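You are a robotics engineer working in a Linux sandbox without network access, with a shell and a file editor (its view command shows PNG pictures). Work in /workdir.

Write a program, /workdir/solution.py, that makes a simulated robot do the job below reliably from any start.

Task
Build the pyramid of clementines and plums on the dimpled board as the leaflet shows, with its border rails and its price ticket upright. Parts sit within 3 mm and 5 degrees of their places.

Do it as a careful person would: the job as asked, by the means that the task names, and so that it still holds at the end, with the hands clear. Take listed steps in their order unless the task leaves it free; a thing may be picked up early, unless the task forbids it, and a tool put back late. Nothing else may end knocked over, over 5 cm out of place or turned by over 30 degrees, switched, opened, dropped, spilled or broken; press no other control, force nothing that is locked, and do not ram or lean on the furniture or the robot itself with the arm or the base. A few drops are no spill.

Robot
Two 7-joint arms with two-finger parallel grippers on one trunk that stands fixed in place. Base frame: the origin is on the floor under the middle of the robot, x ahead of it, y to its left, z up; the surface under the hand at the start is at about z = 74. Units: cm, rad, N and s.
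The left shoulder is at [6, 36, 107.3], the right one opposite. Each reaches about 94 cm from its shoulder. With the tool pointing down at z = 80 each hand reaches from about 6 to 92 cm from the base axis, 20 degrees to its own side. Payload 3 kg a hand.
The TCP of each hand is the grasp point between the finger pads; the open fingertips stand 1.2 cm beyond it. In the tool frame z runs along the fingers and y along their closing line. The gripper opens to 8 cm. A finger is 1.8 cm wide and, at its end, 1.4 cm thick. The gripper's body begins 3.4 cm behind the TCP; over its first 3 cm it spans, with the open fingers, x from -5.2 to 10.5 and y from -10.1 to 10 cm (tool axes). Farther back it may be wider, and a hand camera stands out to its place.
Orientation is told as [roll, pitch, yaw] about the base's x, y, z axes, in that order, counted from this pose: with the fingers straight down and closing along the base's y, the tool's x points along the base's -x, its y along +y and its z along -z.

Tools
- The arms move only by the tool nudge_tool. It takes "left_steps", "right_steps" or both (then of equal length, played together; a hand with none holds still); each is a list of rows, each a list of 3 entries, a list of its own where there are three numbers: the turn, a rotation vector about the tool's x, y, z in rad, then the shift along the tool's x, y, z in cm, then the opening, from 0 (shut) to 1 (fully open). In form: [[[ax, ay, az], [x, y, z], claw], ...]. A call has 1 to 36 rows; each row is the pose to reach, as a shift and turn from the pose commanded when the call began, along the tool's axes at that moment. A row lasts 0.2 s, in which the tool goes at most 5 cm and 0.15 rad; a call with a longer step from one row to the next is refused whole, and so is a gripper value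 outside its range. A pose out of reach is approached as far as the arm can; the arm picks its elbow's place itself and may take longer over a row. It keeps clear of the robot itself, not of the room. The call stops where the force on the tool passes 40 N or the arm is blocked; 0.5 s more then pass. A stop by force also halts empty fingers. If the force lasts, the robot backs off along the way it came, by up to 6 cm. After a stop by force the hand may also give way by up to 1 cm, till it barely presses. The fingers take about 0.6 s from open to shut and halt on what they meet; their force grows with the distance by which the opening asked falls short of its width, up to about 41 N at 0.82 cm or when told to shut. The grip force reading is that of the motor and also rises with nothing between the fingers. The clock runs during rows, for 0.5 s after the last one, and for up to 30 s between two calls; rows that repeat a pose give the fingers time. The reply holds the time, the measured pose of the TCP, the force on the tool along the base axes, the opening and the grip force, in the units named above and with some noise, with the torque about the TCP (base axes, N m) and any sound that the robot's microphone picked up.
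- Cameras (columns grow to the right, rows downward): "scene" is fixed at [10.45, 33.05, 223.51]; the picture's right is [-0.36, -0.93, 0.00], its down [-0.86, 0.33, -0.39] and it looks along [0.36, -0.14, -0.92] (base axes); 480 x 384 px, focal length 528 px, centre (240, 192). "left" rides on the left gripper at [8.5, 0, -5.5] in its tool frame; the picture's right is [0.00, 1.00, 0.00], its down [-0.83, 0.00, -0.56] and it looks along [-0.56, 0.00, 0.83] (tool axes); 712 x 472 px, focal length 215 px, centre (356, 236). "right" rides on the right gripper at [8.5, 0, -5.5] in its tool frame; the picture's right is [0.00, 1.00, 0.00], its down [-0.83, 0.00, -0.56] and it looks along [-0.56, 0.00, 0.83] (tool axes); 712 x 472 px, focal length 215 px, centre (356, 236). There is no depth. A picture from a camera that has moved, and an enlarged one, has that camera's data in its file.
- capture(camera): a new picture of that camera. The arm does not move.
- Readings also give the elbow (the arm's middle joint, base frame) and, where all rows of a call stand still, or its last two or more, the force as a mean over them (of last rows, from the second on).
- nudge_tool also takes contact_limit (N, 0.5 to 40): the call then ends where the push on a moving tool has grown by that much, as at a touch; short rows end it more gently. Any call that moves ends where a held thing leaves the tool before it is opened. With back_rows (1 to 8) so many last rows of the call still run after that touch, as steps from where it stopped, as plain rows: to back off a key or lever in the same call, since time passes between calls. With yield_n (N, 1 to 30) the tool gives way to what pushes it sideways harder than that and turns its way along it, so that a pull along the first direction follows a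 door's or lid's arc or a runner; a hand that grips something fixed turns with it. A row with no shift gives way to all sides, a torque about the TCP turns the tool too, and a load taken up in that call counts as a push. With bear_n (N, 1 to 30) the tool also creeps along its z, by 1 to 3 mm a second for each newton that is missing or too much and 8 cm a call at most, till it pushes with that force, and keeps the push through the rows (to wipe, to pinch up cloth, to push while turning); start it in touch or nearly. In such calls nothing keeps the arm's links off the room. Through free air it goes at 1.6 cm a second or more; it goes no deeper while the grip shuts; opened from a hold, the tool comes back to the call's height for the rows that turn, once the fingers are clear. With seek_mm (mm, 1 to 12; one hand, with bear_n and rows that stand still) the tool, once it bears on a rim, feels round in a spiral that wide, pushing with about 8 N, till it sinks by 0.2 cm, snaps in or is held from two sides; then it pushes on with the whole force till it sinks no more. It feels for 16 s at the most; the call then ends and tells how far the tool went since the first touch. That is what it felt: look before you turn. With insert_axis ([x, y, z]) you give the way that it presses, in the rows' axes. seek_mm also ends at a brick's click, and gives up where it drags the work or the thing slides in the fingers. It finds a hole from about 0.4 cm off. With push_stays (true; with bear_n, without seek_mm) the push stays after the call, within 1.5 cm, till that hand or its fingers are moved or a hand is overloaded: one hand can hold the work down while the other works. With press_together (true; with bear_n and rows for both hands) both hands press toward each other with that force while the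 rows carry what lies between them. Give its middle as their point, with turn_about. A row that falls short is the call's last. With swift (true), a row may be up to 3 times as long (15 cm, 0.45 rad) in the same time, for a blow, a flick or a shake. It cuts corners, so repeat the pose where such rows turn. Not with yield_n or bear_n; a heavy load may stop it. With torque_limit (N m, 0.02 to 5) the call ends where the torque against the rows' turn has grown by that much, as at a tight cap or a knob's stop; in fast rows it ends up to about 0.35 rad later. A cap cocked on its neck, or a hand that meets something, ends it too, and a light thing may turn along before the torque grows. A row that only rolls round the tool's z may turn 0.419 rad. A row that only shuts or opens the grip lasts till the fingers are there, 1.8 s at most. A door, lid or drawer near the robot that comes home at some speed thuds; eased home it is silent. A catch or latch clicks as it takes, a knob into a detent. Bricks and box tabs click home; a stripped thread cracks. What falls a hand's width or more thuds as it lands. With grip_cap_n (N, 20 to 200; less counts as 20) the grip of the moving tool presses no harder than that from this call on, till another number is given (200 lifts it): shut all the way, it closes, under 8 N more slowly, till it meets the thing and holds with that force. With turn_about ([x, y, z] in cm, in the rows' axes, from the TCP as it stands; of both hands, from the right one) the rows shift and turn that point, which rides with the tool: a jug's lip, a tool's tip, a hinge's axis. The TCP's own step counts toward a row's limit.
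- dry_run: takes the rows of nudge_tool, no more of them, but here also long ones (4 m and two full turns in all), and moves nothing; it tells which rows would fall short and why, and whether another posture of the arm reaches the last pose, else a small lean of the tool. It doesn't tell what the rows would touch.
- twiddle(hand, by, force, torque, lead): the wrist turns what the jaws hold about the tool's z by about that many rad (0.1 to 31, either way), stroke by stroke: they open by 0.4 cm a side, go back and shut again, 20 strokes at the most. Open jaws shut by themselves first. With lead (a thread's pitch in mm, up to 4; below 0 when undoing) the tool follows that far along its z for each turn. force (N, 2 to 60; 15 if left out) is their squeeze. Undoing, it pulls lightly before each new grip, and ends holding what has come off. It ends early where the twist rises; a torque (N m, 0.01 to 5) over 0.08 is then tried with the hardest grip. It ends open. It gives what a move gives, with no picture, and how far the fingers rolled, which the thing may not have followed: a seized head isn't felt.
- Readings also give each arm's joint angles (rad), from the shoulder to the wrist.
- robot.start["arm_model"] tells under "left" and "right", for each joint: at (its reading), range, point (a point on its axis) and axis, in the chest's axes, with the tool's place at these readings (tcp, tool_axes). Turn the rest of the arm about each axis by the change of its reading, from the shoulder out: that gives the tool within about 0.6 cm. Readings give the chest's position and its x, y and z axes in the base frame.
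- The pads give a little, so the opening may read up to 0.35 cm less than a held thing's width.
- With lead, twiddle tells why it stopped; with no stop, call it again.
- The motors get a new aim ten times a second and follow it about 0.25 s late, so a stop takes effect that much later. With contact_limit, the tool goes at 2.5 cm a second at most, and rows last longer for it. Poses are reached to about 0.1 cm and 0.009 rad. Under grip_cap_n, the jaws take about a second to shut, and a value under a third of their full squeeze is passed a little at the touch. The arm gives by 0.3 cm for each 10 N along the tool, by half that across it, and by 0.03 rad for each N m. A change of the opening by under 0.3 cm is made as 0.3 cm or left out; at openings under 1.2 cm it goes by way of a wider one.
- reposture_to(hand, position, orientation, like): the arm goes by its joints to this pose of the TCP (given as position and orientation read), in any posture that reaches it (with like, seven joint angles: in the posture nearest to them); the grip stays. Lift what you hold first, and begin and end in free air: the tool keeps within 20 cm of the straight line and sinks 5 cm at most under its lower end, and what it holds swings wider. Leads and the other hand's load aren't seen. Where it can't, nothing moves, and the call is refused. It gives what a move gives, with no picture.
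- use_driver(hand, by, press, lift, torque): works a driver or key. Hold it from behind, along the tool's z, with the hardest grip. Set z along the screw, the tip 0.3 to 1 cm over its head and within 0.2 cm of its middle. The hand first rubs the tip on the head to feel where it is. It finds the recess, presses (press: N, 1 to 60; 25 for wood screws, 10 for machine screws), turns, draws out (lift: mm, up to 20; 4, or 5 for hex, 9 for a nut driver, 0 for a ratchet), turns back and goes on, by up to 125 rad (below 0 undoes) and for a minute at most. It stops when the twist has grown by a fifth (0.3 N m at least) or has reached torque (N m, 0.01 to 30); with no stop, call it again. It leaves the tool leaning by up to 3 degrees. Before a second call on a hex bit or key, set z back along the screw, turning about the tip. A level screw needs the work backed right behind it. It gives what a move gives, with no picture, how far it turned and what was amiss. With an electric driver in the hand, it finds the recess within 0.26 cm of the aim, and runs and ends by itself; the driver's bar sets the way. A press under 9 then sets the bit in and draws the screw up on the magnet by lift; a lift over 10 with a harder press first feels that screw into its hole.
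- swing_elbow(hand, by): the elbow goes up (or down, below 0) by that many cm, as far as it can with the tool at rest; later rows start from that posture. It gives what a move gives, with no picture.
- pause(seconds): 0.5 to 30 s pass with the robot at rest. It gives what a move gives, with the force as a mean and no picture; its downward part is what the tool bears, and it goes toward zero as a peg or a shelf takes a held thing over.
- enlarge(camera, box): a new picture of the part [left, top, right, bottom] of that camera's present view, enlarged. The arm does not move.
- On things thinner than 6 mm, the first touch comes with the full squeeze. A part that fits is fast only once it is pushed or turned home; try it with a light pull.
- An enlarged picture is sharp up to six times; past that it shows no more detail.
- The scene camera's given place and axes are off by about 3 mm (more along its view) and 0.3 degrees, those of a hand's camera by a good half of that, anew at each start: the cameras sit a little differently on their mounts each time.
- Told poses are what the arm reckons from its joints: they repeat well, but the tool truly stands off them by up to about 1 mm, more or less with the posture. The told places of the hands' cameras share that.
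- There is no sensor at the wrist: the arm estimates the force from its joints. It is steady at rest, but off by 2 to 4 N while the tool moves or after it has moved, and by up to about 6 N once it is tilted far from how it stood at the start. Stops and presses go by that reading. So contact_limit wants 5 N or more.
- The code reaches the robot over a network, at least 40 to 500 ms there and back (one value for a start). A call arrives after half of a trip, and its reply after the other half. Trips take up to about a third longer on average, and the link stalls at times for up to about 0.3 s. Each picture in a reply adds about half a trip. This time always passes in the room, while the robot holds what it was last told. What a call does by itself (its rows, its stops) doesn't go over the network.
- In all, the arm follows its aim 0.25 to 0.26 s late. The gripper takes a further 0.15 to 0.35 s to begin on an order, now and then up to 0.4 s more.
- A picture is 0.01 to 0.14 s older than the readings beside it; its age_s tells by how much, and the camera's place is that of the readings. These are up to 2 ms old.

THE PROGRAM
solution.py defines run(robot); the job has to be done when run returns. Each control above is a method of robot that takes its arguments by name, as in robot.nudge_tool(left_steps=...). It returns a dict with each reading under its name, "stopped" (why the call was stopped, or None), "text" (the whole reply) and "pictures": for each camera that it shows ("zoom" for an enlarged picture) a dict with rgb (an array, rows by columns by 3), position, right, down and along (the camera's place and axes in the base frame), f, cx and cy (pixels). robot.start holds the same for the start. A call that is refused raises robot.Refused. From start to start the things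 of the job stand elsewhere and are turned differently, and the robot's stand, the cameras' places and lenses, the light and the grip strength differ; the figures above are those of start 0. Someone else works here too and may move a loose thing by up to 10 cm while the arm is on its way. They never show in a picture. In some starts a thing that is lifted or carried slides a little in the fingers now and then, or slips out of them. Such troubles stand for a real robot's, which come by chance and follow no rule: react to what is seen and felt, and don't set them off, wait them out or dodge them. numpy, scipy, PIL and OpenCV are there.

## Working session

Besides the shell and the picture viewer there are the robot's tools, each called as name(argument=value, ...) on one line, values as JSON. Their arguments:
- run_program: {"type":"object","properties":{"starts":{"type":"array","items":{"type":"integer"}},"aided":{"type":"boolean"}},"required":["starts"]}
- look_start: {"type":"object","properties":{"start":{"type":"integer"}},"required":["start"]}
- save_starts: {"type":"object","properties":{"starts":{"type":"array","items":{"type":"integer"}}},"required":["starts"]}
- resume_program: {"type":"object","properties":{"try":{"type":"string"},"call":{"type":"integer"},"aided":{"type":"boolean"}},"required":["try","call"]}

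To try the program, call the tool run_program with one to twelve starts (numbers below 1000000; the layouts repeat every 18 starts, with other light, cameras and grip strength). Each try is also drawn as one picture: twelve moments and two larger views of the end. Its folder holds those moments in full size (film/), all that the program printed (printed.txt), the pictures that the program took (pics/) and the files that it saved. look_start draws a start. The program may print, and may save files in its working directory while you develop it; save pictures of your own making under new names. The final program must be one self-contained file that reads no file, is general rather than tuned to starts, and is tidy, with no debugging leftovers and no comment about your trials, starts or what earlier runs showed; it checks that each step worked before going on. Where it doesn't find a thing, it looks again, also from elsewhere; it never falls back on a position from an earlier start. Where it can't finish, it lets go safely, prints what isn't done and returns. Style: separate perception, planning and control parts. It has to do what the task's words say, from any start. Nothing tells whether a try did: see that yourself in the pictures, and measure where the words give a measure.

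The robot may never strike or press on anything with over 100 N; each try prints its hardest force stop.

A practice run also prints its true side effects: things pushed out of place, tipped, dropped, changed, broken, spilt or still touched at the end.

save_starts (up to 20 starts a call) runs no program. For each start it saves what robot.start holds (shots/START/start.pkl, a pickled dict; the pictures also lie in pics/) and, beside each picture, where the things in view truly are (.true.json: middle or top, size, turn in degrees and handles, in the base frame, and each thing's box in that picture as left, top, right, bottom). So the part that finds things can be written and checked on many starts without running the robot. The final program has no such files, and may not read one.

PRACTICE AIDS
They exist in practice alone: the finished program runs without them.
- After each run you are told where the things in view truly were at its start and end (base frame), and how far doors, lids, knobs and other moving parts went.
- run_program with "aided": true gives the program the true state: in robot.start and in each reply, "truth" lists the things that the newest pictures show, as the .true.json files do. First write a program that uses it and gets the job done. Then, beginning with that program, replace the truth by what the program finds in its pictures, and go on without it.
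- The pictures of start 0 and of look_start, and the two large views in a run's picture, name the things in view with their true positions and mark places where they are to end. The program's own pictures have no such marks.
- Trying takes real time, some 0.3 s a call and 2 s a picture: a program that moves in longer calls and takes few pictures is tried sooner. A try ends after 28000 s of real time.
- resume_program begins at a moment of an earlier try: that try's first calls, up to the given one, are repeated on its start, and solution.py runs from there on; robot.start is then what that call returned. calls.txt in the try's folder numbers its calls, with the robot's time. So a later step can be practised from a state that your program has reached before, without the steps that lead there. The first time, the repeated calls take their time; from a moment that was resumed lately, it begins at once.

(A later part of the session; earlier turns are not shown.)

View /tmp/a.png

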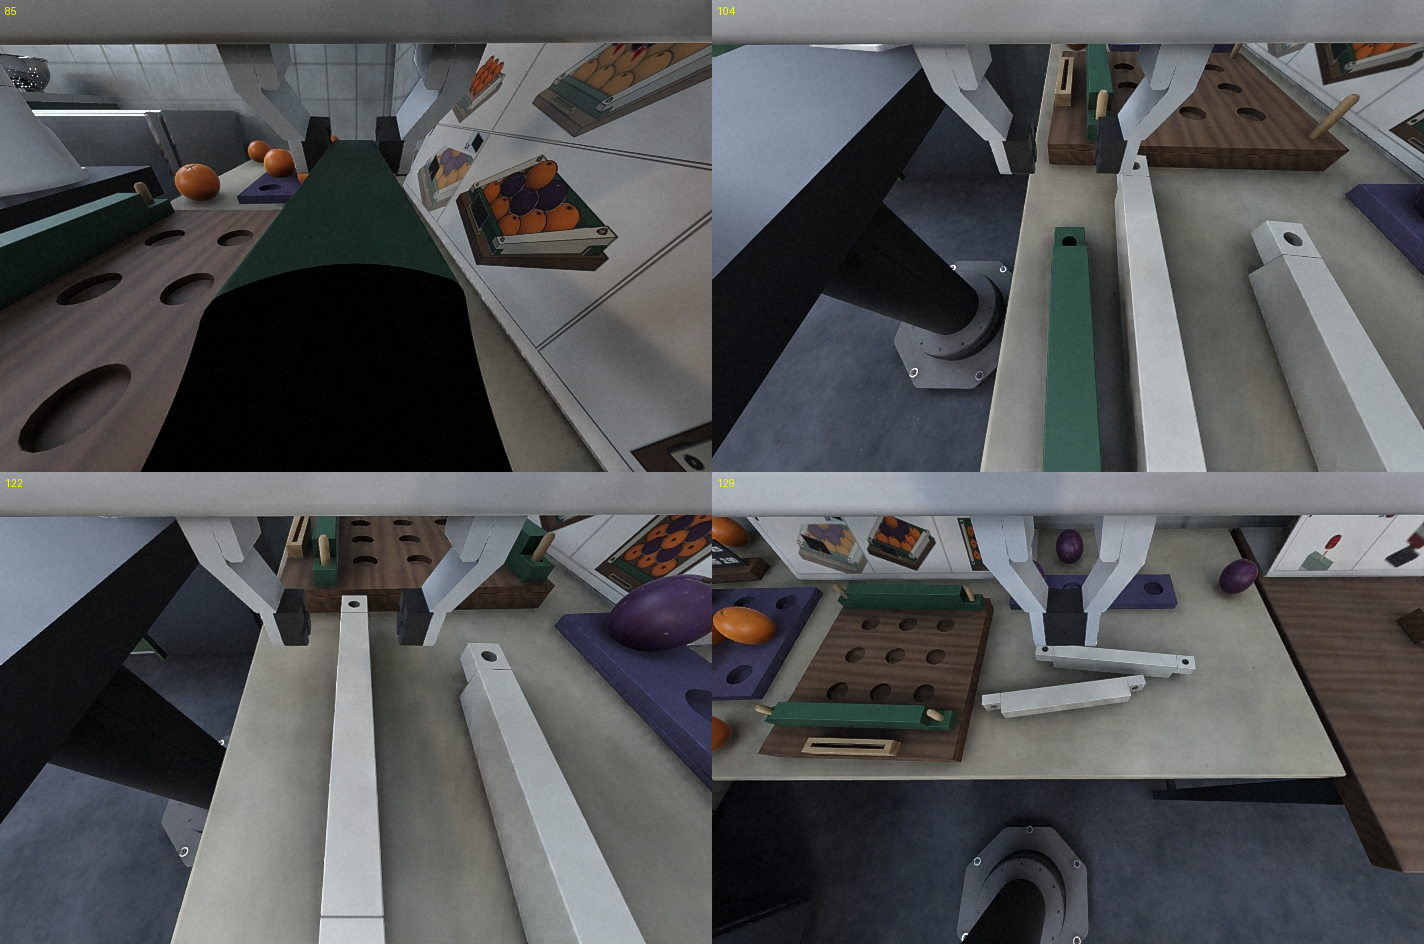

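```bash
cd /workdir && wc -l src/*.py dev/*.py && cat src/a_model.py src/b_vision.py
```

```text
   261 src/a_model.py
   323 src/b_vision.py
   237 src/c_search.py
   183 src/d_scene.py
   393 src/e_plan.py
    89 src/f_control.py
   445 src/g_task.py
    25 dev/ba.py
    24 dev/ba2.py
     5 dev/build.py
     5 dev/cap.py
    11 dev/h1.py
    76 dev/hooks.py
    10 dev/l1.py
    11 dev/l2.py
    36 dev/lib0.py
    51 dev/load.py
    24 dev/m1.py
    24 dev/m2.py
    27 dev/m3.py
    28 dev/m4.py
    36 dev/m5.py
    23 dev/meas.py
    18 dev/montage.py
    27 dev/p1.py
    15 dev/p2.py
    18 dev/p3.py
    26 dev/p4.py
    10 dev/show.py
     6 dev/sub.py
    30 dev/t1.py
    19 dev/t10.py
    21 dev/t11.py
     8 dev/t12.py
    25 dev/t2.py
     6 dev/t3.py
    22 dev/t5.py
    14 dev/t6.py
    20 dev/t7.py
    18 dev/t8.py
    13 dev/t9.py
     8 dev/tile.py
    12 dev/v1.py
    32 dev/v2.py
    15 dev/v3.py
    26 dev/x1.py
    22 dev/x2.py
    24 dev/x3.py
    12 dev/x4.py
  2814 total
"""Builds the fruit pyramid of the leaflet: green rails, white rails, nine clementines, four plums,
one clementine and the price ticket.  Lengths are in cm, angles in rad, places in the base frame."""
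import functools
import itertools

import cv2
import numpy as np
from scipy.ndimage import gaussian_filter1d
from scipy.optimize import least_squares
from scipy.signal import find_peaks
from scipy.sparse.csgraph import dijkstra
from scipy.spatial.transform import Rotation

# ======================================================================================================
# Model: poses, the shapes of the things and of the hand
# ======================================================================================================

X, Y, Z = np.eye(3)
FINGERS_DOWN = np.diag([-1.0, 1.0, -1.0])


def turn(vector):
    return Rotation.from_rotvec(vector).as_matrix()


def rotation_vector(axes):
    return Rotation.from_matrix(axes).as_rotvec()


def unit(v):
    return v / (np.linalg.norm(v, axis=-1, keepdims=True) + 1e-12)


def norm(v):
    return np.linalg.norm(v, axis=-1)


def ramp(x, zero, one):
    return np.clip((x - zero) / (one - zero), 0.0, 1.0)


def wrap(angle, period=2 * np.pi):
    return (angle + period / 2) % period - period / 2


class Pose:
    def __init__(self, p=(0, 0, 0), axes=None):
        self.p = np.array(p, float)
        self.R = np.eye(3) if axes is None else 1.5 * axes - 0.5 * axes @ axes.T @ axes  # kept orthonormal

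    @staticmethod
    def level(x, y, z, yaw=0.0):
        return Pose((x, y, z), turn(Z * yaw))

    def __matmul__(self, other):
        return Pose(self.R @ other.p + self.p, self.R @ other.R)

    def inv(self):
        return Pose(-self.R.T @ self.p, self.R.T)

    def out(self, points):
        return np.asarray(points, float) @ self.R.T + self.p

    def into(self, points):
        return (np.asarray(points, float) - self.p) @ self.R

    def shifted(self, shift):
        return Pose(self.p + shift, self.R)

    def changed(self, twist):
        """Shifted by twist[:3] and turned by twist[3:], both along its own axes."""
        return self @ Pose(twist[:3], turn(twist[3:]))

    @property
    def yaw(self):
        return float(np.arctan2(self.R[1, 0], self.R[0, 0]))

    @property
    def tilt(self):
        return float(np.arccos(np.clip(self.R[2, 2], -1, 1)))


@functools.lru_cache(None)
def unit_wire(*counts):
    edges = [np.roll(np.stack(np.broadcast_arrays(np.linspace(-1, 1, count), a, b), 1), axis, 1)
             for axis, count in enumerate(counts) for a in (-1, 1) for b in (-1, 1)]
    return np.unique(np.concatenate(edges), axis=0)


class Box:
    def __init__(self, pose, half):
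        self.pose, self.half = pose, np.array(half, float)

    @staticmethod
    def span(x, y, z):
        low, high = np.array([sorted(x), sorted(y), sorted(z)], float).T
        return Box(Pose((low + high) / 2), (high - low) / 2)

    def placed(self, pose):
        return Box(pose @ self.pose, self.half)

    def wire(self, step):
        """Points along the twelve edges."""
        return self.pose.out(self.half * unit_wire(*(2 * self.half / step + 2).astype(int)))

    def probes(self, step=999):
        """Points, and a radius, that stand for the solid where it pokes into another.  A sheet does so with its edges."""
        return self.wire(min(step, 2.0) if self.half.min() < 0.3 else step), 0

    def distance(self, points):
        x, y, z = np.moveaxis(np.abs(self.pose.into(points)) - self.half, -1, 0)
        outside = np.sqrt(np.maximum(x, 0) ** 2 + np.maximum(y, 0) ** 2 + np.maximum(z, 0) ** 2)
        return outside + np.minimum(np.maximum(np.maximum(x, y), z), 0)

    def hides(self, eye, points, grow):
        start, half = self.pose.into(eye), self.half + grow
        ray = self.pose.into(points) - start
        ray = np.where(np.abs(ray) < 1e-9, 1e-9, ray)
        a, b = (-half - start) / ray, (half - start) / ray
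        enter, leave = np.minimum(a, b).max(-1), np.maximum(a, b).min(-1)
        return (enter < leave) & (enter < 1) & (leave > 0)


class Ball:
    def __init__(self, centre, radius):
        self.centre, self.radius = np.array(centre, float), radius

    def placed(self, pose):
        return Ball(pose.out(self.centre), self.radius)

    def probes(self, step=None):
        return self.centre[None], self.radius

    def distance(self, points):
        return norm(points - self.centre) - self.radius

    def hides(self, eye, points, grow):
        ray = points - eye
        t = np.clip((ray @ (self.centre - eye)) / (ray * ray).sum(-1), 0, 1)
        return norm(eye + ray * t[..., None] - self.centre) < self.radius + grow


TABLE_Z = 74.0
TABLE_HALF, TABLE_THICK = (24.5, 60.0), 2.2
FRUIT_R = 2.47

# The board's frame: on the table under the middle dimple, x along the slot, y away from the slot.
BOARD_X, BOARD_Y, BOARD_TOP = (-11.2, 11.2), (-13.8, 11.2), 2.2
DIMPLE_PITCH, DIMPLE_R = 5.6, 1.28
PEG_AT, PEG_R, PEG_TOP = 9.4, 0.4, 5.5
SLOT_Y, SLOT_HALF, SLOT_BLOCK_HALF, SLOT_TOP, SLOT_FLOOR = -12.8, (4.07, 0.23), (4.8, 0.8), 3.4, 2.4

# A rail's, the ticket's and its holder's frame: in the middle of the foot, x along the length.
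RAIL_HALF, RAIL_BODY, RAIL_SIDE, RAIL_TOP, HOLE_R = 10.6, 8.3, 1.0, 2.8, 0.46
TICKET_HALF, TICKET_TOP, TICKET_FOOT = (4.0, 0.17), 5.0, 0.6
HOLDER_HALF, HOLDER_TOP = (5.0, 2.0), 1.5

# The leaflet's frame: in the middle of its front foot, x towards the wall.
LEAFLET_HALF, LEAFLET_SLANT, LEAFLET_LEAN, LEAFLET_DEPTH = 21.05, 30.3, np.radians(20), 14.6
LEAFLET_FACE = Pose((0, 0, 0.2), turn(Y * LEAFLET_LEAN))

FRUITS = ("clementine", "plum")
RAILS = ("green rail", "white rail")
DIMPLES = DIMPLE_PITCH * np.array(list(itertools.product((-1, 0, 1), repeat=2)), float)
PEGS = PEG_AT * np.array(list(itertools.product((-1, 1), repeat=2)), float)


def both(half):
    return -half, half


def rail_solids(tab):
    return [Box.span(both(RAIL_BODY), both(RAIL_SIDE), (0, RAIL_TOP)), Box.span(both(RAIL_HALF), both(RAIL_SIDE), tab)]


SOLIDS = {
    "table": [],
    "board": [Box.span(BOARD_X, BOARD_Y, (0, BOARD_TOP)),
              Box.span(both(SLOT_BLOCK_HALF[0]), SLOT_Y + np.array(both(SLOT_BLOCK_HALF[1])), (0, SLOT_TOP))]
    + [Box(Pose((x, y, PEG_TOP / 2)), (PEG_R, PEG_R, PEG_TOP / 2)) for x, y in PEGS],
    "green rail": rail_solids((0, RAIL_TOP / 2)),
    "white rail": rail_solids((RAIL_TOP / 2, RAIL_TOP)),
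    "ticket": [Box.span(both(TICKET_HALF[0]), both(TICKET_HALF[1]), (0, TICKET_TOP))],
    "holder": [Box.span(both(HOLDER_HALF[0]), both(HOLDER_HALF[1]), (0, HOLDER_TOP))],
    "leaflet": [Box.span((0, 0.5), both(LEAFLET_HALF), (0, LEAFLET_SLANT)).placed(LEAFLET_FACE),
                Box.span((7.0, LEAFLET_DEPTH), both(13.0), (0, 18.5))],
    "clementine": [Ball((0, 0, 0), FRUIT_R)],
    "plum": [Ball((0, 0, 0), FRUIT_R)],
}


class Thing:
    def __init__(self, kind, pose):
        self.kind, self.pose = kind, pose
        self.place = self.hold = None

    @property
    def solids(self):
        return [solid.placed(self.pose) for solid in SOLIDS[self.kind]]

    def gap_to(self, other):
        return min(solid.distance(points).min() - radius
                   for points, radius in (own.probes(1.0) for own in self.solids) for solid in other.solids)


def solids_of(things, but=None):
    return [solid for thing in things if thing is not but for solid in thing.solids]


class Place:
    """Where a part belongs, in the board's frame."""

    def __init__(self, kind, pose):
        self.kind, self.pose = kind, pose

    def miss(self, board, pose):
        """By what distance and angle a part at a pose is off this place; either of its ends may lie either way."""
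        off = (board.pose @ self.pose).inv() @ pose
        return norm(off.p), 0.0 if self.kind in FRUITS else max(off.tilt, abs(wrap(off.yaw, np.pi)))


def leaflet_steps():
    """The places of each step of the leaflet, in its order.  The clementines beside the middles of the rails come
    first, since the fingers need the corners empty for them."""
    first = BOARD_TOP + np.sqrt(FRUIT_R ** 2 - DIMPLE_R ** 2)
    rise = np.sqrt((2 * FRUIT_R) ** 2 - DIMPLE_PITCH ** 2 / 2)
    pockets = itertools.product(both(DIMPLE_PITCH / 2), repeat=2)
    return [[Place("green rail", Pose((0, y, BOARD_TOP))) for y in both(PEG_AT)],
            [Place("white rail", Pose.level(x, 0, BOARD_TOP, np.pi / 2)) for x in both(PEG_AT)],
            [Place("clementine", Pose((x, y, first))) for x, y in DIMPLES if (x == 0) != (y == 0)],
            [Place("clementine", Pose((x, y, first))) for x, y in DIMPLES if (x == 0) == (y == 0)],
            [Place("plum", Pose((x, y, first + rise))) for x, y in pockets],
            [Place("clementine", Pose((0, 0, first + 2 * rise)))],
            [Place("ticket", Pose((0, SLOT_Y, SLOT_FLOOR)))]]


STEPS = leaflet_steps()
PLACES = [place for step in STEPS for place in step]
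WIDTH = {"green rail": 2 * RAIL_SIDE, "white rail": 2 * RAIL_SIDE, "ticket": 2 * TICKET_HALF[1],
         "clementine": 2 * FRUIT_R, "plum": 2 * FRUIT_R}

# The hand, in the tool frame, and the arm.
CAMERA_MOUNT = Pose((8.5, 0, -5.47), np.array([[0, 1, 0], [-0.8268, 0, -0.5625], [-0.5625, 0, 0.8268]]).T)
FULL_GAP, FINGER_TIP = 8.0, 1.25
HAND_BODY = [Box.span(both(2.1), both(9.4), (-4.3, -3.3)), Box.span(both(2.2), both(10.1), (-11.0, -4.2))]
HAND_FITTINGS = [Box.span(both(1.6), both(9.3), (-13.6, -11.0)), Box.span((-5.3, 0), both(1.8), (-8.2, -4.3)),
                 Box.span((0, 8.0), both(0.7), (-10.0, -6.6)),
                 Box.span(both(1.7), both(1.3), (-2.5, 0.05)).placed(CAMERA_MOUNT)]
SHOULDER = np.array([6.0, 36.0, 107.3])
WRIST_BACK, WRIST_ASIDE, STRETCH, WRIST_TURN = 20.7, 8.8, (23.0, 71.0), np.radians((-197, 107))


def finger_solids(gap):
    """The fingers in the tool frame: the pad, and the shank that leads outwards from it."""
    parts = []
    for side in (-1, 1):
        inner = gap / 2
        parts.append(Box.span(both(0.9), (side * inner, side * (inner + 1.4)), (-0.6, FINGER_TIP)))
        knee = Pose((0, side * (inner + 1.4), 0.2), turn(X * side * 0.42))
        parts.append(Box.span(both(1.05), (0, -side * 1.1), (-3.7, 0)).placed(knee))
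    return parts


# ======================================================================================================
# Perception: pictures, colours and edges
# ======================================================================================================

DARK_INSIDE = np.ones(3) / np.sqrt(3)
BRIGHT_INSIDE = -DARK_INSIDE
ANY_STEP = np.zeros(3)
GREEN_INSIDE = np.array([1.0, -1.0, 0.0]) * 2.0
RED_INSIDE = -GREEN_INSIDE
ORANGE_INSIDE = np.array([-1.0, 0.3, 0.7])
WARM_INSIDE = np.array([-1.0, -1.0, 2.0])


def told_pose(picture):
    return Pose(picture["position"], np.array([picture["right"], picture["down"], picture["along"]], float).T)


class Camera:
    """How far a hand camera sits off its told place, and the colour in which it sees the table top."""

    def __init__(self):
        self.offset = np.zeros(6)
        self.balance = np.ones(3, np.float32)


class View:
    """One picture of a hand camera."""

    def __init__(self, picture, camera, tool, gap):
        self.told, self.camera, self.f = told_pose(picture), camera, picture["f"]
        self.centre = np.array([picture["cx"], picture["cy"]]) - 0.5
        self.tool, self.hand = tool, [part.placed(tool) for part in finger_solids(gap) + HAND_BODY]
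        self.image = cv2.GaussianBlur(np.asarray(picture["rgb"], np.float32), (0, 0), 0.7)
        self.image /= np.percentile(self.image[:410, :, 1], 75)
        self.size = np.array(self.image.shape[1::-1])
        self.slopes = [cv2.Sobel(self.image, -1, 1 - k, k, ksize=3, scale=1 / 8) for k in (0, 1)]

    @property
    def pose(self):
        return self.told.changed(self.camera.offset)

    def project(self, points, pose=None):
        local = (pose or self.pose).into(points)
        return self.centre + self.f * local[..., :2] / np.maximum(local[..., 2:], 1e-3)

    def sees(self, points, solids=(), own=()):
        """Which points lie in the picture, hidden neither by the hand nor by solids nor by their own thing."""
        eye, pixels = self.pose.p, self.project(points)
        seen = ((pixels > 3) & (pixels < self.size - 4)).all(-1)
        for parts, grow in ((self.hand, 0.25), (solids, 0.12), (own, -0.04)):
            for part in parts:
                seen[seen] = ~part.hides(eye, points[seen], grow)
        return seen

    def sample(self, image, pixels):
        pixels = pixels.astype(np.float32)
        return cv2.remap(image, pixels[..., 0], pixels[..., 1], cv2.INTER_LINEAR, borderMode=cv2.BORDER_REPLICATE)

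    def shade(self, name, pixels):
        """How much the pixels have the named colour, from 0 to 1; or their log brightness."""
        logs = np.log(self.sample(self.image, pixels) / self.camera.balance + 0.04)
        light = logs[..., 1]
        red, blue = logs[..., 0] - light, logs[..., 2] - light
        if name == "light":
            return light
        if name == "clementine":
            return ramp(red, 0.22, 0.36) * ramp(red - blue, 0.55, 0.8)
        if name == "plum":
            return ramp(red, 0.08, 0.18) * ramp(blue, 0.12, 0.25)
        if name == "green rail":
            return ramp(red, -0.15, -0.3) * ramp(blue, 0.25, 0.12)
        if name == "brown":
            return ramp(red, 0.07, 0.14) * ramp(blue, 0.1, 0.02) * ramp(red - blue, 0.75, 0.55)
        if name == "table":
            return ramp(np.hypot(red, blue), 0.08, 0.04) * ramp(light, -1.2, -0.8)
        if name == "ticket":
            return ramp(light, -0.7, -1.1) * ramp(red, 0.1, 0.03) * ramp(blue, 0.4, 0.28)
        return ramp(np.hypot(red + 0.03, blue - 0.1), 0.2, 0.12) * ramp(light, -0.1, 0.25)

    def trace(self, points, tangents, outwards, cues, reach):
        """Looks across each model edge, up to reach cm, for the edge in the picture.
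        Returns the edges' normals, the pixels found and how strong the edges are there."""
        pixels = self.project(points)
        along = unit(self.project(points + 0.05 * tangents) - pixels)
        normals = along[:, ::-1] * [1, -1]
        normals *= np.where(((self.project(points + 0.05 * outwards) - pixels) * normals).sum(-1) < 0, -1, 1)[:, None]
        span = np.maximum(reach * self.f / self.pose.into(points)[:, 2], 2.0)
        steps = np.linspace(-1, 1, 41)
        line = pixels[:, None] + normals[:, None] * (span[:, None] * steps)[..., None]
        slope = sum(self.sample(self.slopes[k], line + side * along[:, None]) * normals[:, k, None, None]
                    for k in (0, 1) for side in (-1, 0, 1)) / (3 * self.camera.balance)
        grey = slope.mean(-1, keepdims=True)
        answer = np.where(cues.any(-1)[:, None], (slope * cues[:, None]).sum(-1), norm(grey + 2.5 * (slope - grey)))
        peaks = (answer[:, 1:-1] >= answer[:, :-2]) & (answer[:, 1:-1] > answer[:, 2:])
        best = 1 + np.argmax(peaks * answer[:, 1:-1] * np.exp(-steps[1:-1] ** 2), axis=1)
        rows = np.arange(len(points))
        strength = np.maximum(answer[rows, best], 0) * peaks[rows, best - 1]
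        crest = np.maximum(answer - 0.7 * strength[:, None], 0)
        crest *= np.abs(steps - steps[best][:, None]) * span[:, None] < np.maximum(1.5, 0.06 * span[:, None])
        middle = (crest * steps).sum(1) / (crest.sum(1) + 1e-9)
        return normals, pixels + normals * (middle * span)[:, None], strength


class Edges:
    """Points on a thing's edges, in its own frame.  An edge with two faces counts only as an outline."""

    def __init__(self):
        self.rows = np.zeros((0, 6, 3))

    def add(self, points, tangents, outwards, cue, faces=(0 * X, 0 * X)):
        self.rows = np.concatenate([self.rows, np.stack(np.broadcast_arrays(points, tangents, outwards, cue, *faces), 1)])
        return self

    def line(self, a, b, outward, cue, step, faces=(0 * X, 0 * X)):
        a, b = np.array(a, float), np.array(b, float)
        count = max(2, int(norm(b - a) / step))
        shares = (np.arange(count) + 0.75) / (count + 0.5)
        return self.add(a + shares[:, None] * (b - a), unit(b - a), outward, cue, faces)

    def rectangle(self, x, y, z, cue, step):
        for k, side in enumerate((-1, 1)):
            self.line((x[k], y[0], z), (x[k], y[1], z), side * X, cue, step)
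            self.line((x[0], y[k], z), (x[1], y[k], z), side * Y, cue, step)
        return self

    def circle(self, centre, radius, cue, count):
        angles = np.arange(count) * 2 * np.pi / count
        spokes = np.stack([np.cos(angles), np.sin(angles), 0 * angles], 1)
        return self.add(centre + radius * spokes, np.cross(Z, spokes), spokes, cue)

    def prism(self, profile, half, cue, step):
        """The outline of a profile (x, z; anticlockwise) that is drawn out along y."""
        corners = [np.array([x, 0, z], float) for x, z in profile]
        for before, a, b in zip(np.roll(corners, 1, 0), corners, np.roll(corners, -1, 0)):
            face, last = unit(np.cross(Y, b - a)), unit(np.cross(Y, a - before))
            for side in (-Y, Y):
                self.line(a + side * half, b + side * half, face + side, cue, step, (face, side))
            if last @ (b - a) < 0:
                self.line(a - Y * half, a + Y * half, face + last, cue, min(step, 0.3), (face, last))
        return self

    def facing(self, eye):
        sides = [((eye - self.rows[:, 0]) * self.rows[:, k]).sum(-1) for k in (4, 5)]
        return self.rows[sides[0] * sides[1] <= 0]


def oblong(half, top):
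    return [(-half, 0), (half, 0), (half, top), (-half, top)]


def model_edges():
    board = Edges().prism(oblong(BOARD_X[1], BOARD_TOP), np.ptp(BOARD_Y) / 2, RED_INSIDE, 1.0)
    board.rows[:, 0, 1] += np.mean(BOARD_Y)
    for x, y in DIMPLES:
        board.circle(np.array([x, y, BOARD_TOP]), DIMPLE_R, DARK_INSIDE, 24)
    for half, cue in ((SLOT_BLOCK_HALF, BRIGHT_INSIDE), (SLOT_HALF, DARK_INSIDE)):
        board.rectangle(both(half[0]), SLOT_Y + np.array(both(half[1])), SLOT_TOP, cue, 0.5)
    tab = RAIL_TOP / 2
    green = Edges().prism([(-RAIL_HALF, 0), (RAIL_HALF, 0), (RAIL_HALF, tab), (RAIL_BODY, tab), (RAIL_BODY, RAIL_TOP),
                           (-RAIL_BODY, RAIL_TOP), (-RAIL_BODY, tab), (-RAIL_HALF, tab)], RAIL_SIDE, GREEN_INSIDE, 0.4)
    white = Edges().rectangle(both(RAIL_HALF), both(RAIL_SIDE), RAIL_TOP, BRIGHT_INSIDE, 0.4)
    for x in both(PEG_AT):
        green.circle(np.array([x, 0, tab]), HOLE_R, DARK_INSIDE, 20)
        white.circle(np.array([x, 0, RAIL_TOP]), HOLE_R, DARK_INSIDE, 20)
    leaflet = Edges().line(*LEAFLET_FACE.out([-Y * LEAFLET_HALF, Y * LEAFLET_HALF]), -Z, BRIGHT_INSIDE, 0.7)
    for side in (-Y, Y):
        leaflet.line(*LEAFLET_FACE.out([side * LEAFLET_HALF, side * LEAFLET_HALF + Z * LEAFLET_SLANT]), side,
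                     BRIGHT_INSIDE, 0.7)
    table = Edges().prism(oblong(TABLE_HALF[0], TABLE_THICK), TABLE_HALF[1], BRIGHT_INSIDE, 1.5)
    table.rows = table.rows[table.rows[:, 0, 0] < TABLE_HALF[0]]
    table.rows[:, 0, 2] -= TABLE_THICK
    return {"board": board, "green rail": green, "white rail": white, "leaflet": leaflet, "table": table,
            "ticket": Edges().prism(oblong(TICKET_HALF[0], TICKET_TOP), TICKET_HALF[1], DARK_INSIDE, 0.25),
            "holder": Edges().prism(oblong(HOLDER_HALF[0], HOLDER_TOP), HOLDER_HALF[1], RED_INSIDE, 0.4)}


EDGES = model_edges()


def edges_from(thing, eye):
    """The rows (point, tangent, outward, cue) of the thing's edges as they face an eye."""
    eye = thing.pose.into(eye)
    if thing.kind not in FRUITS:
        return EDGES[thing.kind].facing(eye)
    share = min(FRUIT_R / norm(eye), 0.95)
    axes = np.linalg.svd(eye[None])[2][[1, 2, 0]]
    axes[1:] = np.cross(unit(eye), axes[0]), unit(eye)
    cue = ORANGE_INSIDE if thing.kind == "clementine" else ANY_STEP
    rows = Edges().circle(Z * FRUIT_R * share, FRUIT_R * np.sqrt(1 - share ** 2), cue, 48).rows
    rows[:, :3] = rows[:, :3] @ axes
    return rows


class Sighting:
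    """The edges of one thing as they were traced in one view."""

    def __init__(self, thing, view, others, reach):
        rows = edges_from(thing, view.pose.p)
        own = [] if thing.kind in FRUITS else thing.solids
        rows = rows[view.sees(thing.pose.out(rows[:, 0]), solids_of(others, thing), own)]
        self.view, self.points, self.count = view, thing.pose.out(rows[:, 0]), len(rows)
        if self.count:
            self.normals, self.pixels, strength = view.trace(
                self.points, rows[:, 1] @ thing.pose.R.T, rows[:, 2] @ thing.pose.R.T, rows[:, 3], reach)
            self.weights = ramp(strength, 0.01, 0.03)
            self.scale = view.f / view.pose.into(self.points)[:, 2]

    def misses(self, motion, camera_pose):
        """How many pixels each model edge lies off the traced one once the thing has made a motion."""
        return ((self.view.project(motion.out(self.points), camera_pose) - self.pixels) * self.normals).sum(-1)


ON_A_LEVEL = (3.0, 3.0, 1e-3, 1e-4, 1e-4, 0.3)
IN_A_SLOT = (0.03, 0.1, 0.03, 0.05, 0.003, 0.01)
NO_TURN = (1e-4, 1e-4, 1e-4)
REACHES = (0.7, 0.45, 0.25, 0.15)


def carry(thing, riders, pose):
    motion = pose @ thing.pose.inv()
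    for member in (thing, *riders):
        member.pose = motion @ member.pose


def fit(thing, views, others, freedom=ON_A_LEVEL, reaches=REACHES, riders=()):
    """Moves the thing, with its riders, onto its edges in the views; freedom tells how far it may well be off along
    and about its own axes.  Returns the share of the edge points in sight that were found, and their number."""
    start, freedom, twist = thing.pose, np.array(freedom), np.zeros(6)
    for reach in reaches:
        sightings = [s for s in (Sighting(m, view, others, reach) for m in (thing, *riders) for view in views) if s.count]
        if sum(s.count for s in sightings) < 8:
            return 0.0, 0
        weights = np.concatenate([s.weights for s in sightings])
        scales = np.concatenate([s.scale for s in sightings])
        eyes, back = [s.view.pose for s in sightings], thing.pose.inv()

        def misses(t):
            motion = start.changed(t) @ back
            return np.concatenate([s.misses(motion, eye) for s, eye in zip(sightings, eyes)])

        for _ in range(4):
            miss = misses(twist)
            slopes = np.stack([(misses(twist + d) - miss) * 1e4 for d in np.eye(6) * 1e-4], 1)
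            trust = weights * np.minimum(scales / 6, 1) ** 2 / (1 + (miss / np.maximum(0.5, 0.25 * reach * scales)) ** 2) ** 2
            twist = twist - np.linalg.solve(slopes.T * trust @ slopes + np.diag(freedom ** -2),
                                            slopes.T * trust @ miss + twist / freedom ** 2)
        carry(thing, riders, start.changed(twist))
    found = weights * (np.abs(misses(twist)) < np.maximum(1.0 if len(views) == 1 else 1.4, 0.07 * scales))
    return float(np.average(found, weights=scales ** 2)), len(found)


def refit(thing, views, others, freedom, nudges, reaches=REACHES, riders=()):
    """Like fit, but starts again from nudged poses as long as the edges are not found well.  Keeps the best fit."""
    best, start, pose = 0.0, thing.pose, thing.pose
    for nudge in [np.zeros(6), *nudges]:
        carry(thing, riders, start.changed(np.array(nudge, float)))
        support, count = fit(thing, views, others, freedom, reaches, riders)
        if count > 12 and support > best + 0.05:
            best, pose = support, thing.pose
        if best > 0.75:
            break
    carry(thing, riders, pose)
    return best


def fit_edge_on(ticket, view, sunk):
    """A ticket between the fingers is seen edge-on.  How it has slid and swung in its plane shows only in the steps of
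    brightness at its three corners in sight; no other step may lie between those, except at the pads.  Points of the
    plane are complex numbers.  sunk is how deep it stands in a slot.  Returns the share of the corners that were found."""
    grip, eye = (complex(*ticket.pose.into(point)[::2]) for point in (view.tool.p, view.pose.p))
    near = np.sign(eye.real) * TICKET_HALF[0]
    corners = np.array([complex(-near, TICKET_TOP), complex(near, TICKET_TOP), complex(near, sunk)])

    def slid(points, slip):
        return grip + complex(*slip[:2]) + (points - grip) * np.exp(1j * slip[2])

    def bearings(slip):
        return np.angle((slid(corners, slip) - eye) / (grip - eye))

    sweep = np.linspace(-0.9, 0.9, 901)
    line = eye + (grip - eye) * np.exp(1j * sweep)
    points = np.outer(line.real, X) + np.outer(line.imag, Z) + np.outer((-0.06, 0, 0.06), Y)[:, None]
    light = view.sample(view.image, view.project(ticket.pose.out(points))).mean((0, 2)) + 0.04
    steps = np.abs(gaussian_filter1d(light, 2, order=1)) / gaussian_filter1d(light, 15)
    grain = np.median(steps[(sweep > bearings(np.zeros(3)).min()) & (sweep < bearings(np.zeros(3)).max())])
    peaks = [peak for peak in find_peaks(steps, 4 * grain)[0] if abs(sweep[peak]) > 0.13]
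    angles, marks = np.append(sweep[peaks], 0), np.append(ramp(steps[peaks], 3 * grain, 8 * grain), 0)
    options = []
    for choice in itertools.product(*([-1, *np.flatnonzero(np.abs(angles[:-1] - at) < 0.2)] for at in bearings(np.zeros(3)))):
        seen, weights = angles[list(choice)], marks[list(choice)]
        result = least_squares(lambda s: np.append((bearings(s) - seen) * weights / 0.003, s / (0.2, 0.3, 0.06)), np.zeros(3))
        at = bearings(result.x)
        strays = marks @ ((angles > at.min()) & (angles < at.max()) & (np.abs(angles - at[:, None]).min(0) > 0.012))
        options.append((weights.sum() - 0.7 * strays - 0.4 * np.log1p(3 * result.cost) - result.cost / 40, weights.mean(), result.x))
    _, support, slip = max(options, key=lambda option: option[0])
    foot = slid(0, slip)
    ticket.pose = ticket.pose.changed(np.array([foot.real, 0, foot.imag, 0, -slip[2], 0]))
    return float(support)


def calibrate(camera, board, views, others):
    """Finds how the camera sits on its mount from views of the board with the hand turned differently.
    The unknowns are the camera's offset, the board's x, y and yaw, and the arm's own error in each view."""
    doubt = np.array([0.1, 0.1, 0.25, 0.005, 0.005, 0.004, 3.0, 3.0, 0.3] + [0.06, 0.06, 0.06] * len(views))
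    start, state = board.pose, np.concatenate([camera.offset, np.zeros(len(doubt) - 6)])
    own = [start] * len(views)
    for reach in (0.6, 0.3, 0.15):
        sightings = [Sighting(Thing("board", pose), view, [o for o in others if o is not board], reach)
                     for pose, view in zip(own, views)]

        def poses(s):
            return [(start @ Pose.level(s[6], s[7], 0, s[8])).shifted(error) for error in s[9:].reshape(-1, 3)]

        def misses(s):
            parts = [g.misses(new @ old.inv(), g.view.told.changed(s[:6])) * g.weights
                     for g, new, old in zip(sightings, poses(s), own) if g.count]
            return np.concatenate(parts + [1.2 * s / doubt])

        state = least_squares(misses, state, x_scale=doubt, loss="soft_l1", f_scale=0.4).x
        camera.offset, own = state[:6], poses(state)
    board.pose = start @ Pose.level(state[6], state[7], 0, state[8])
```

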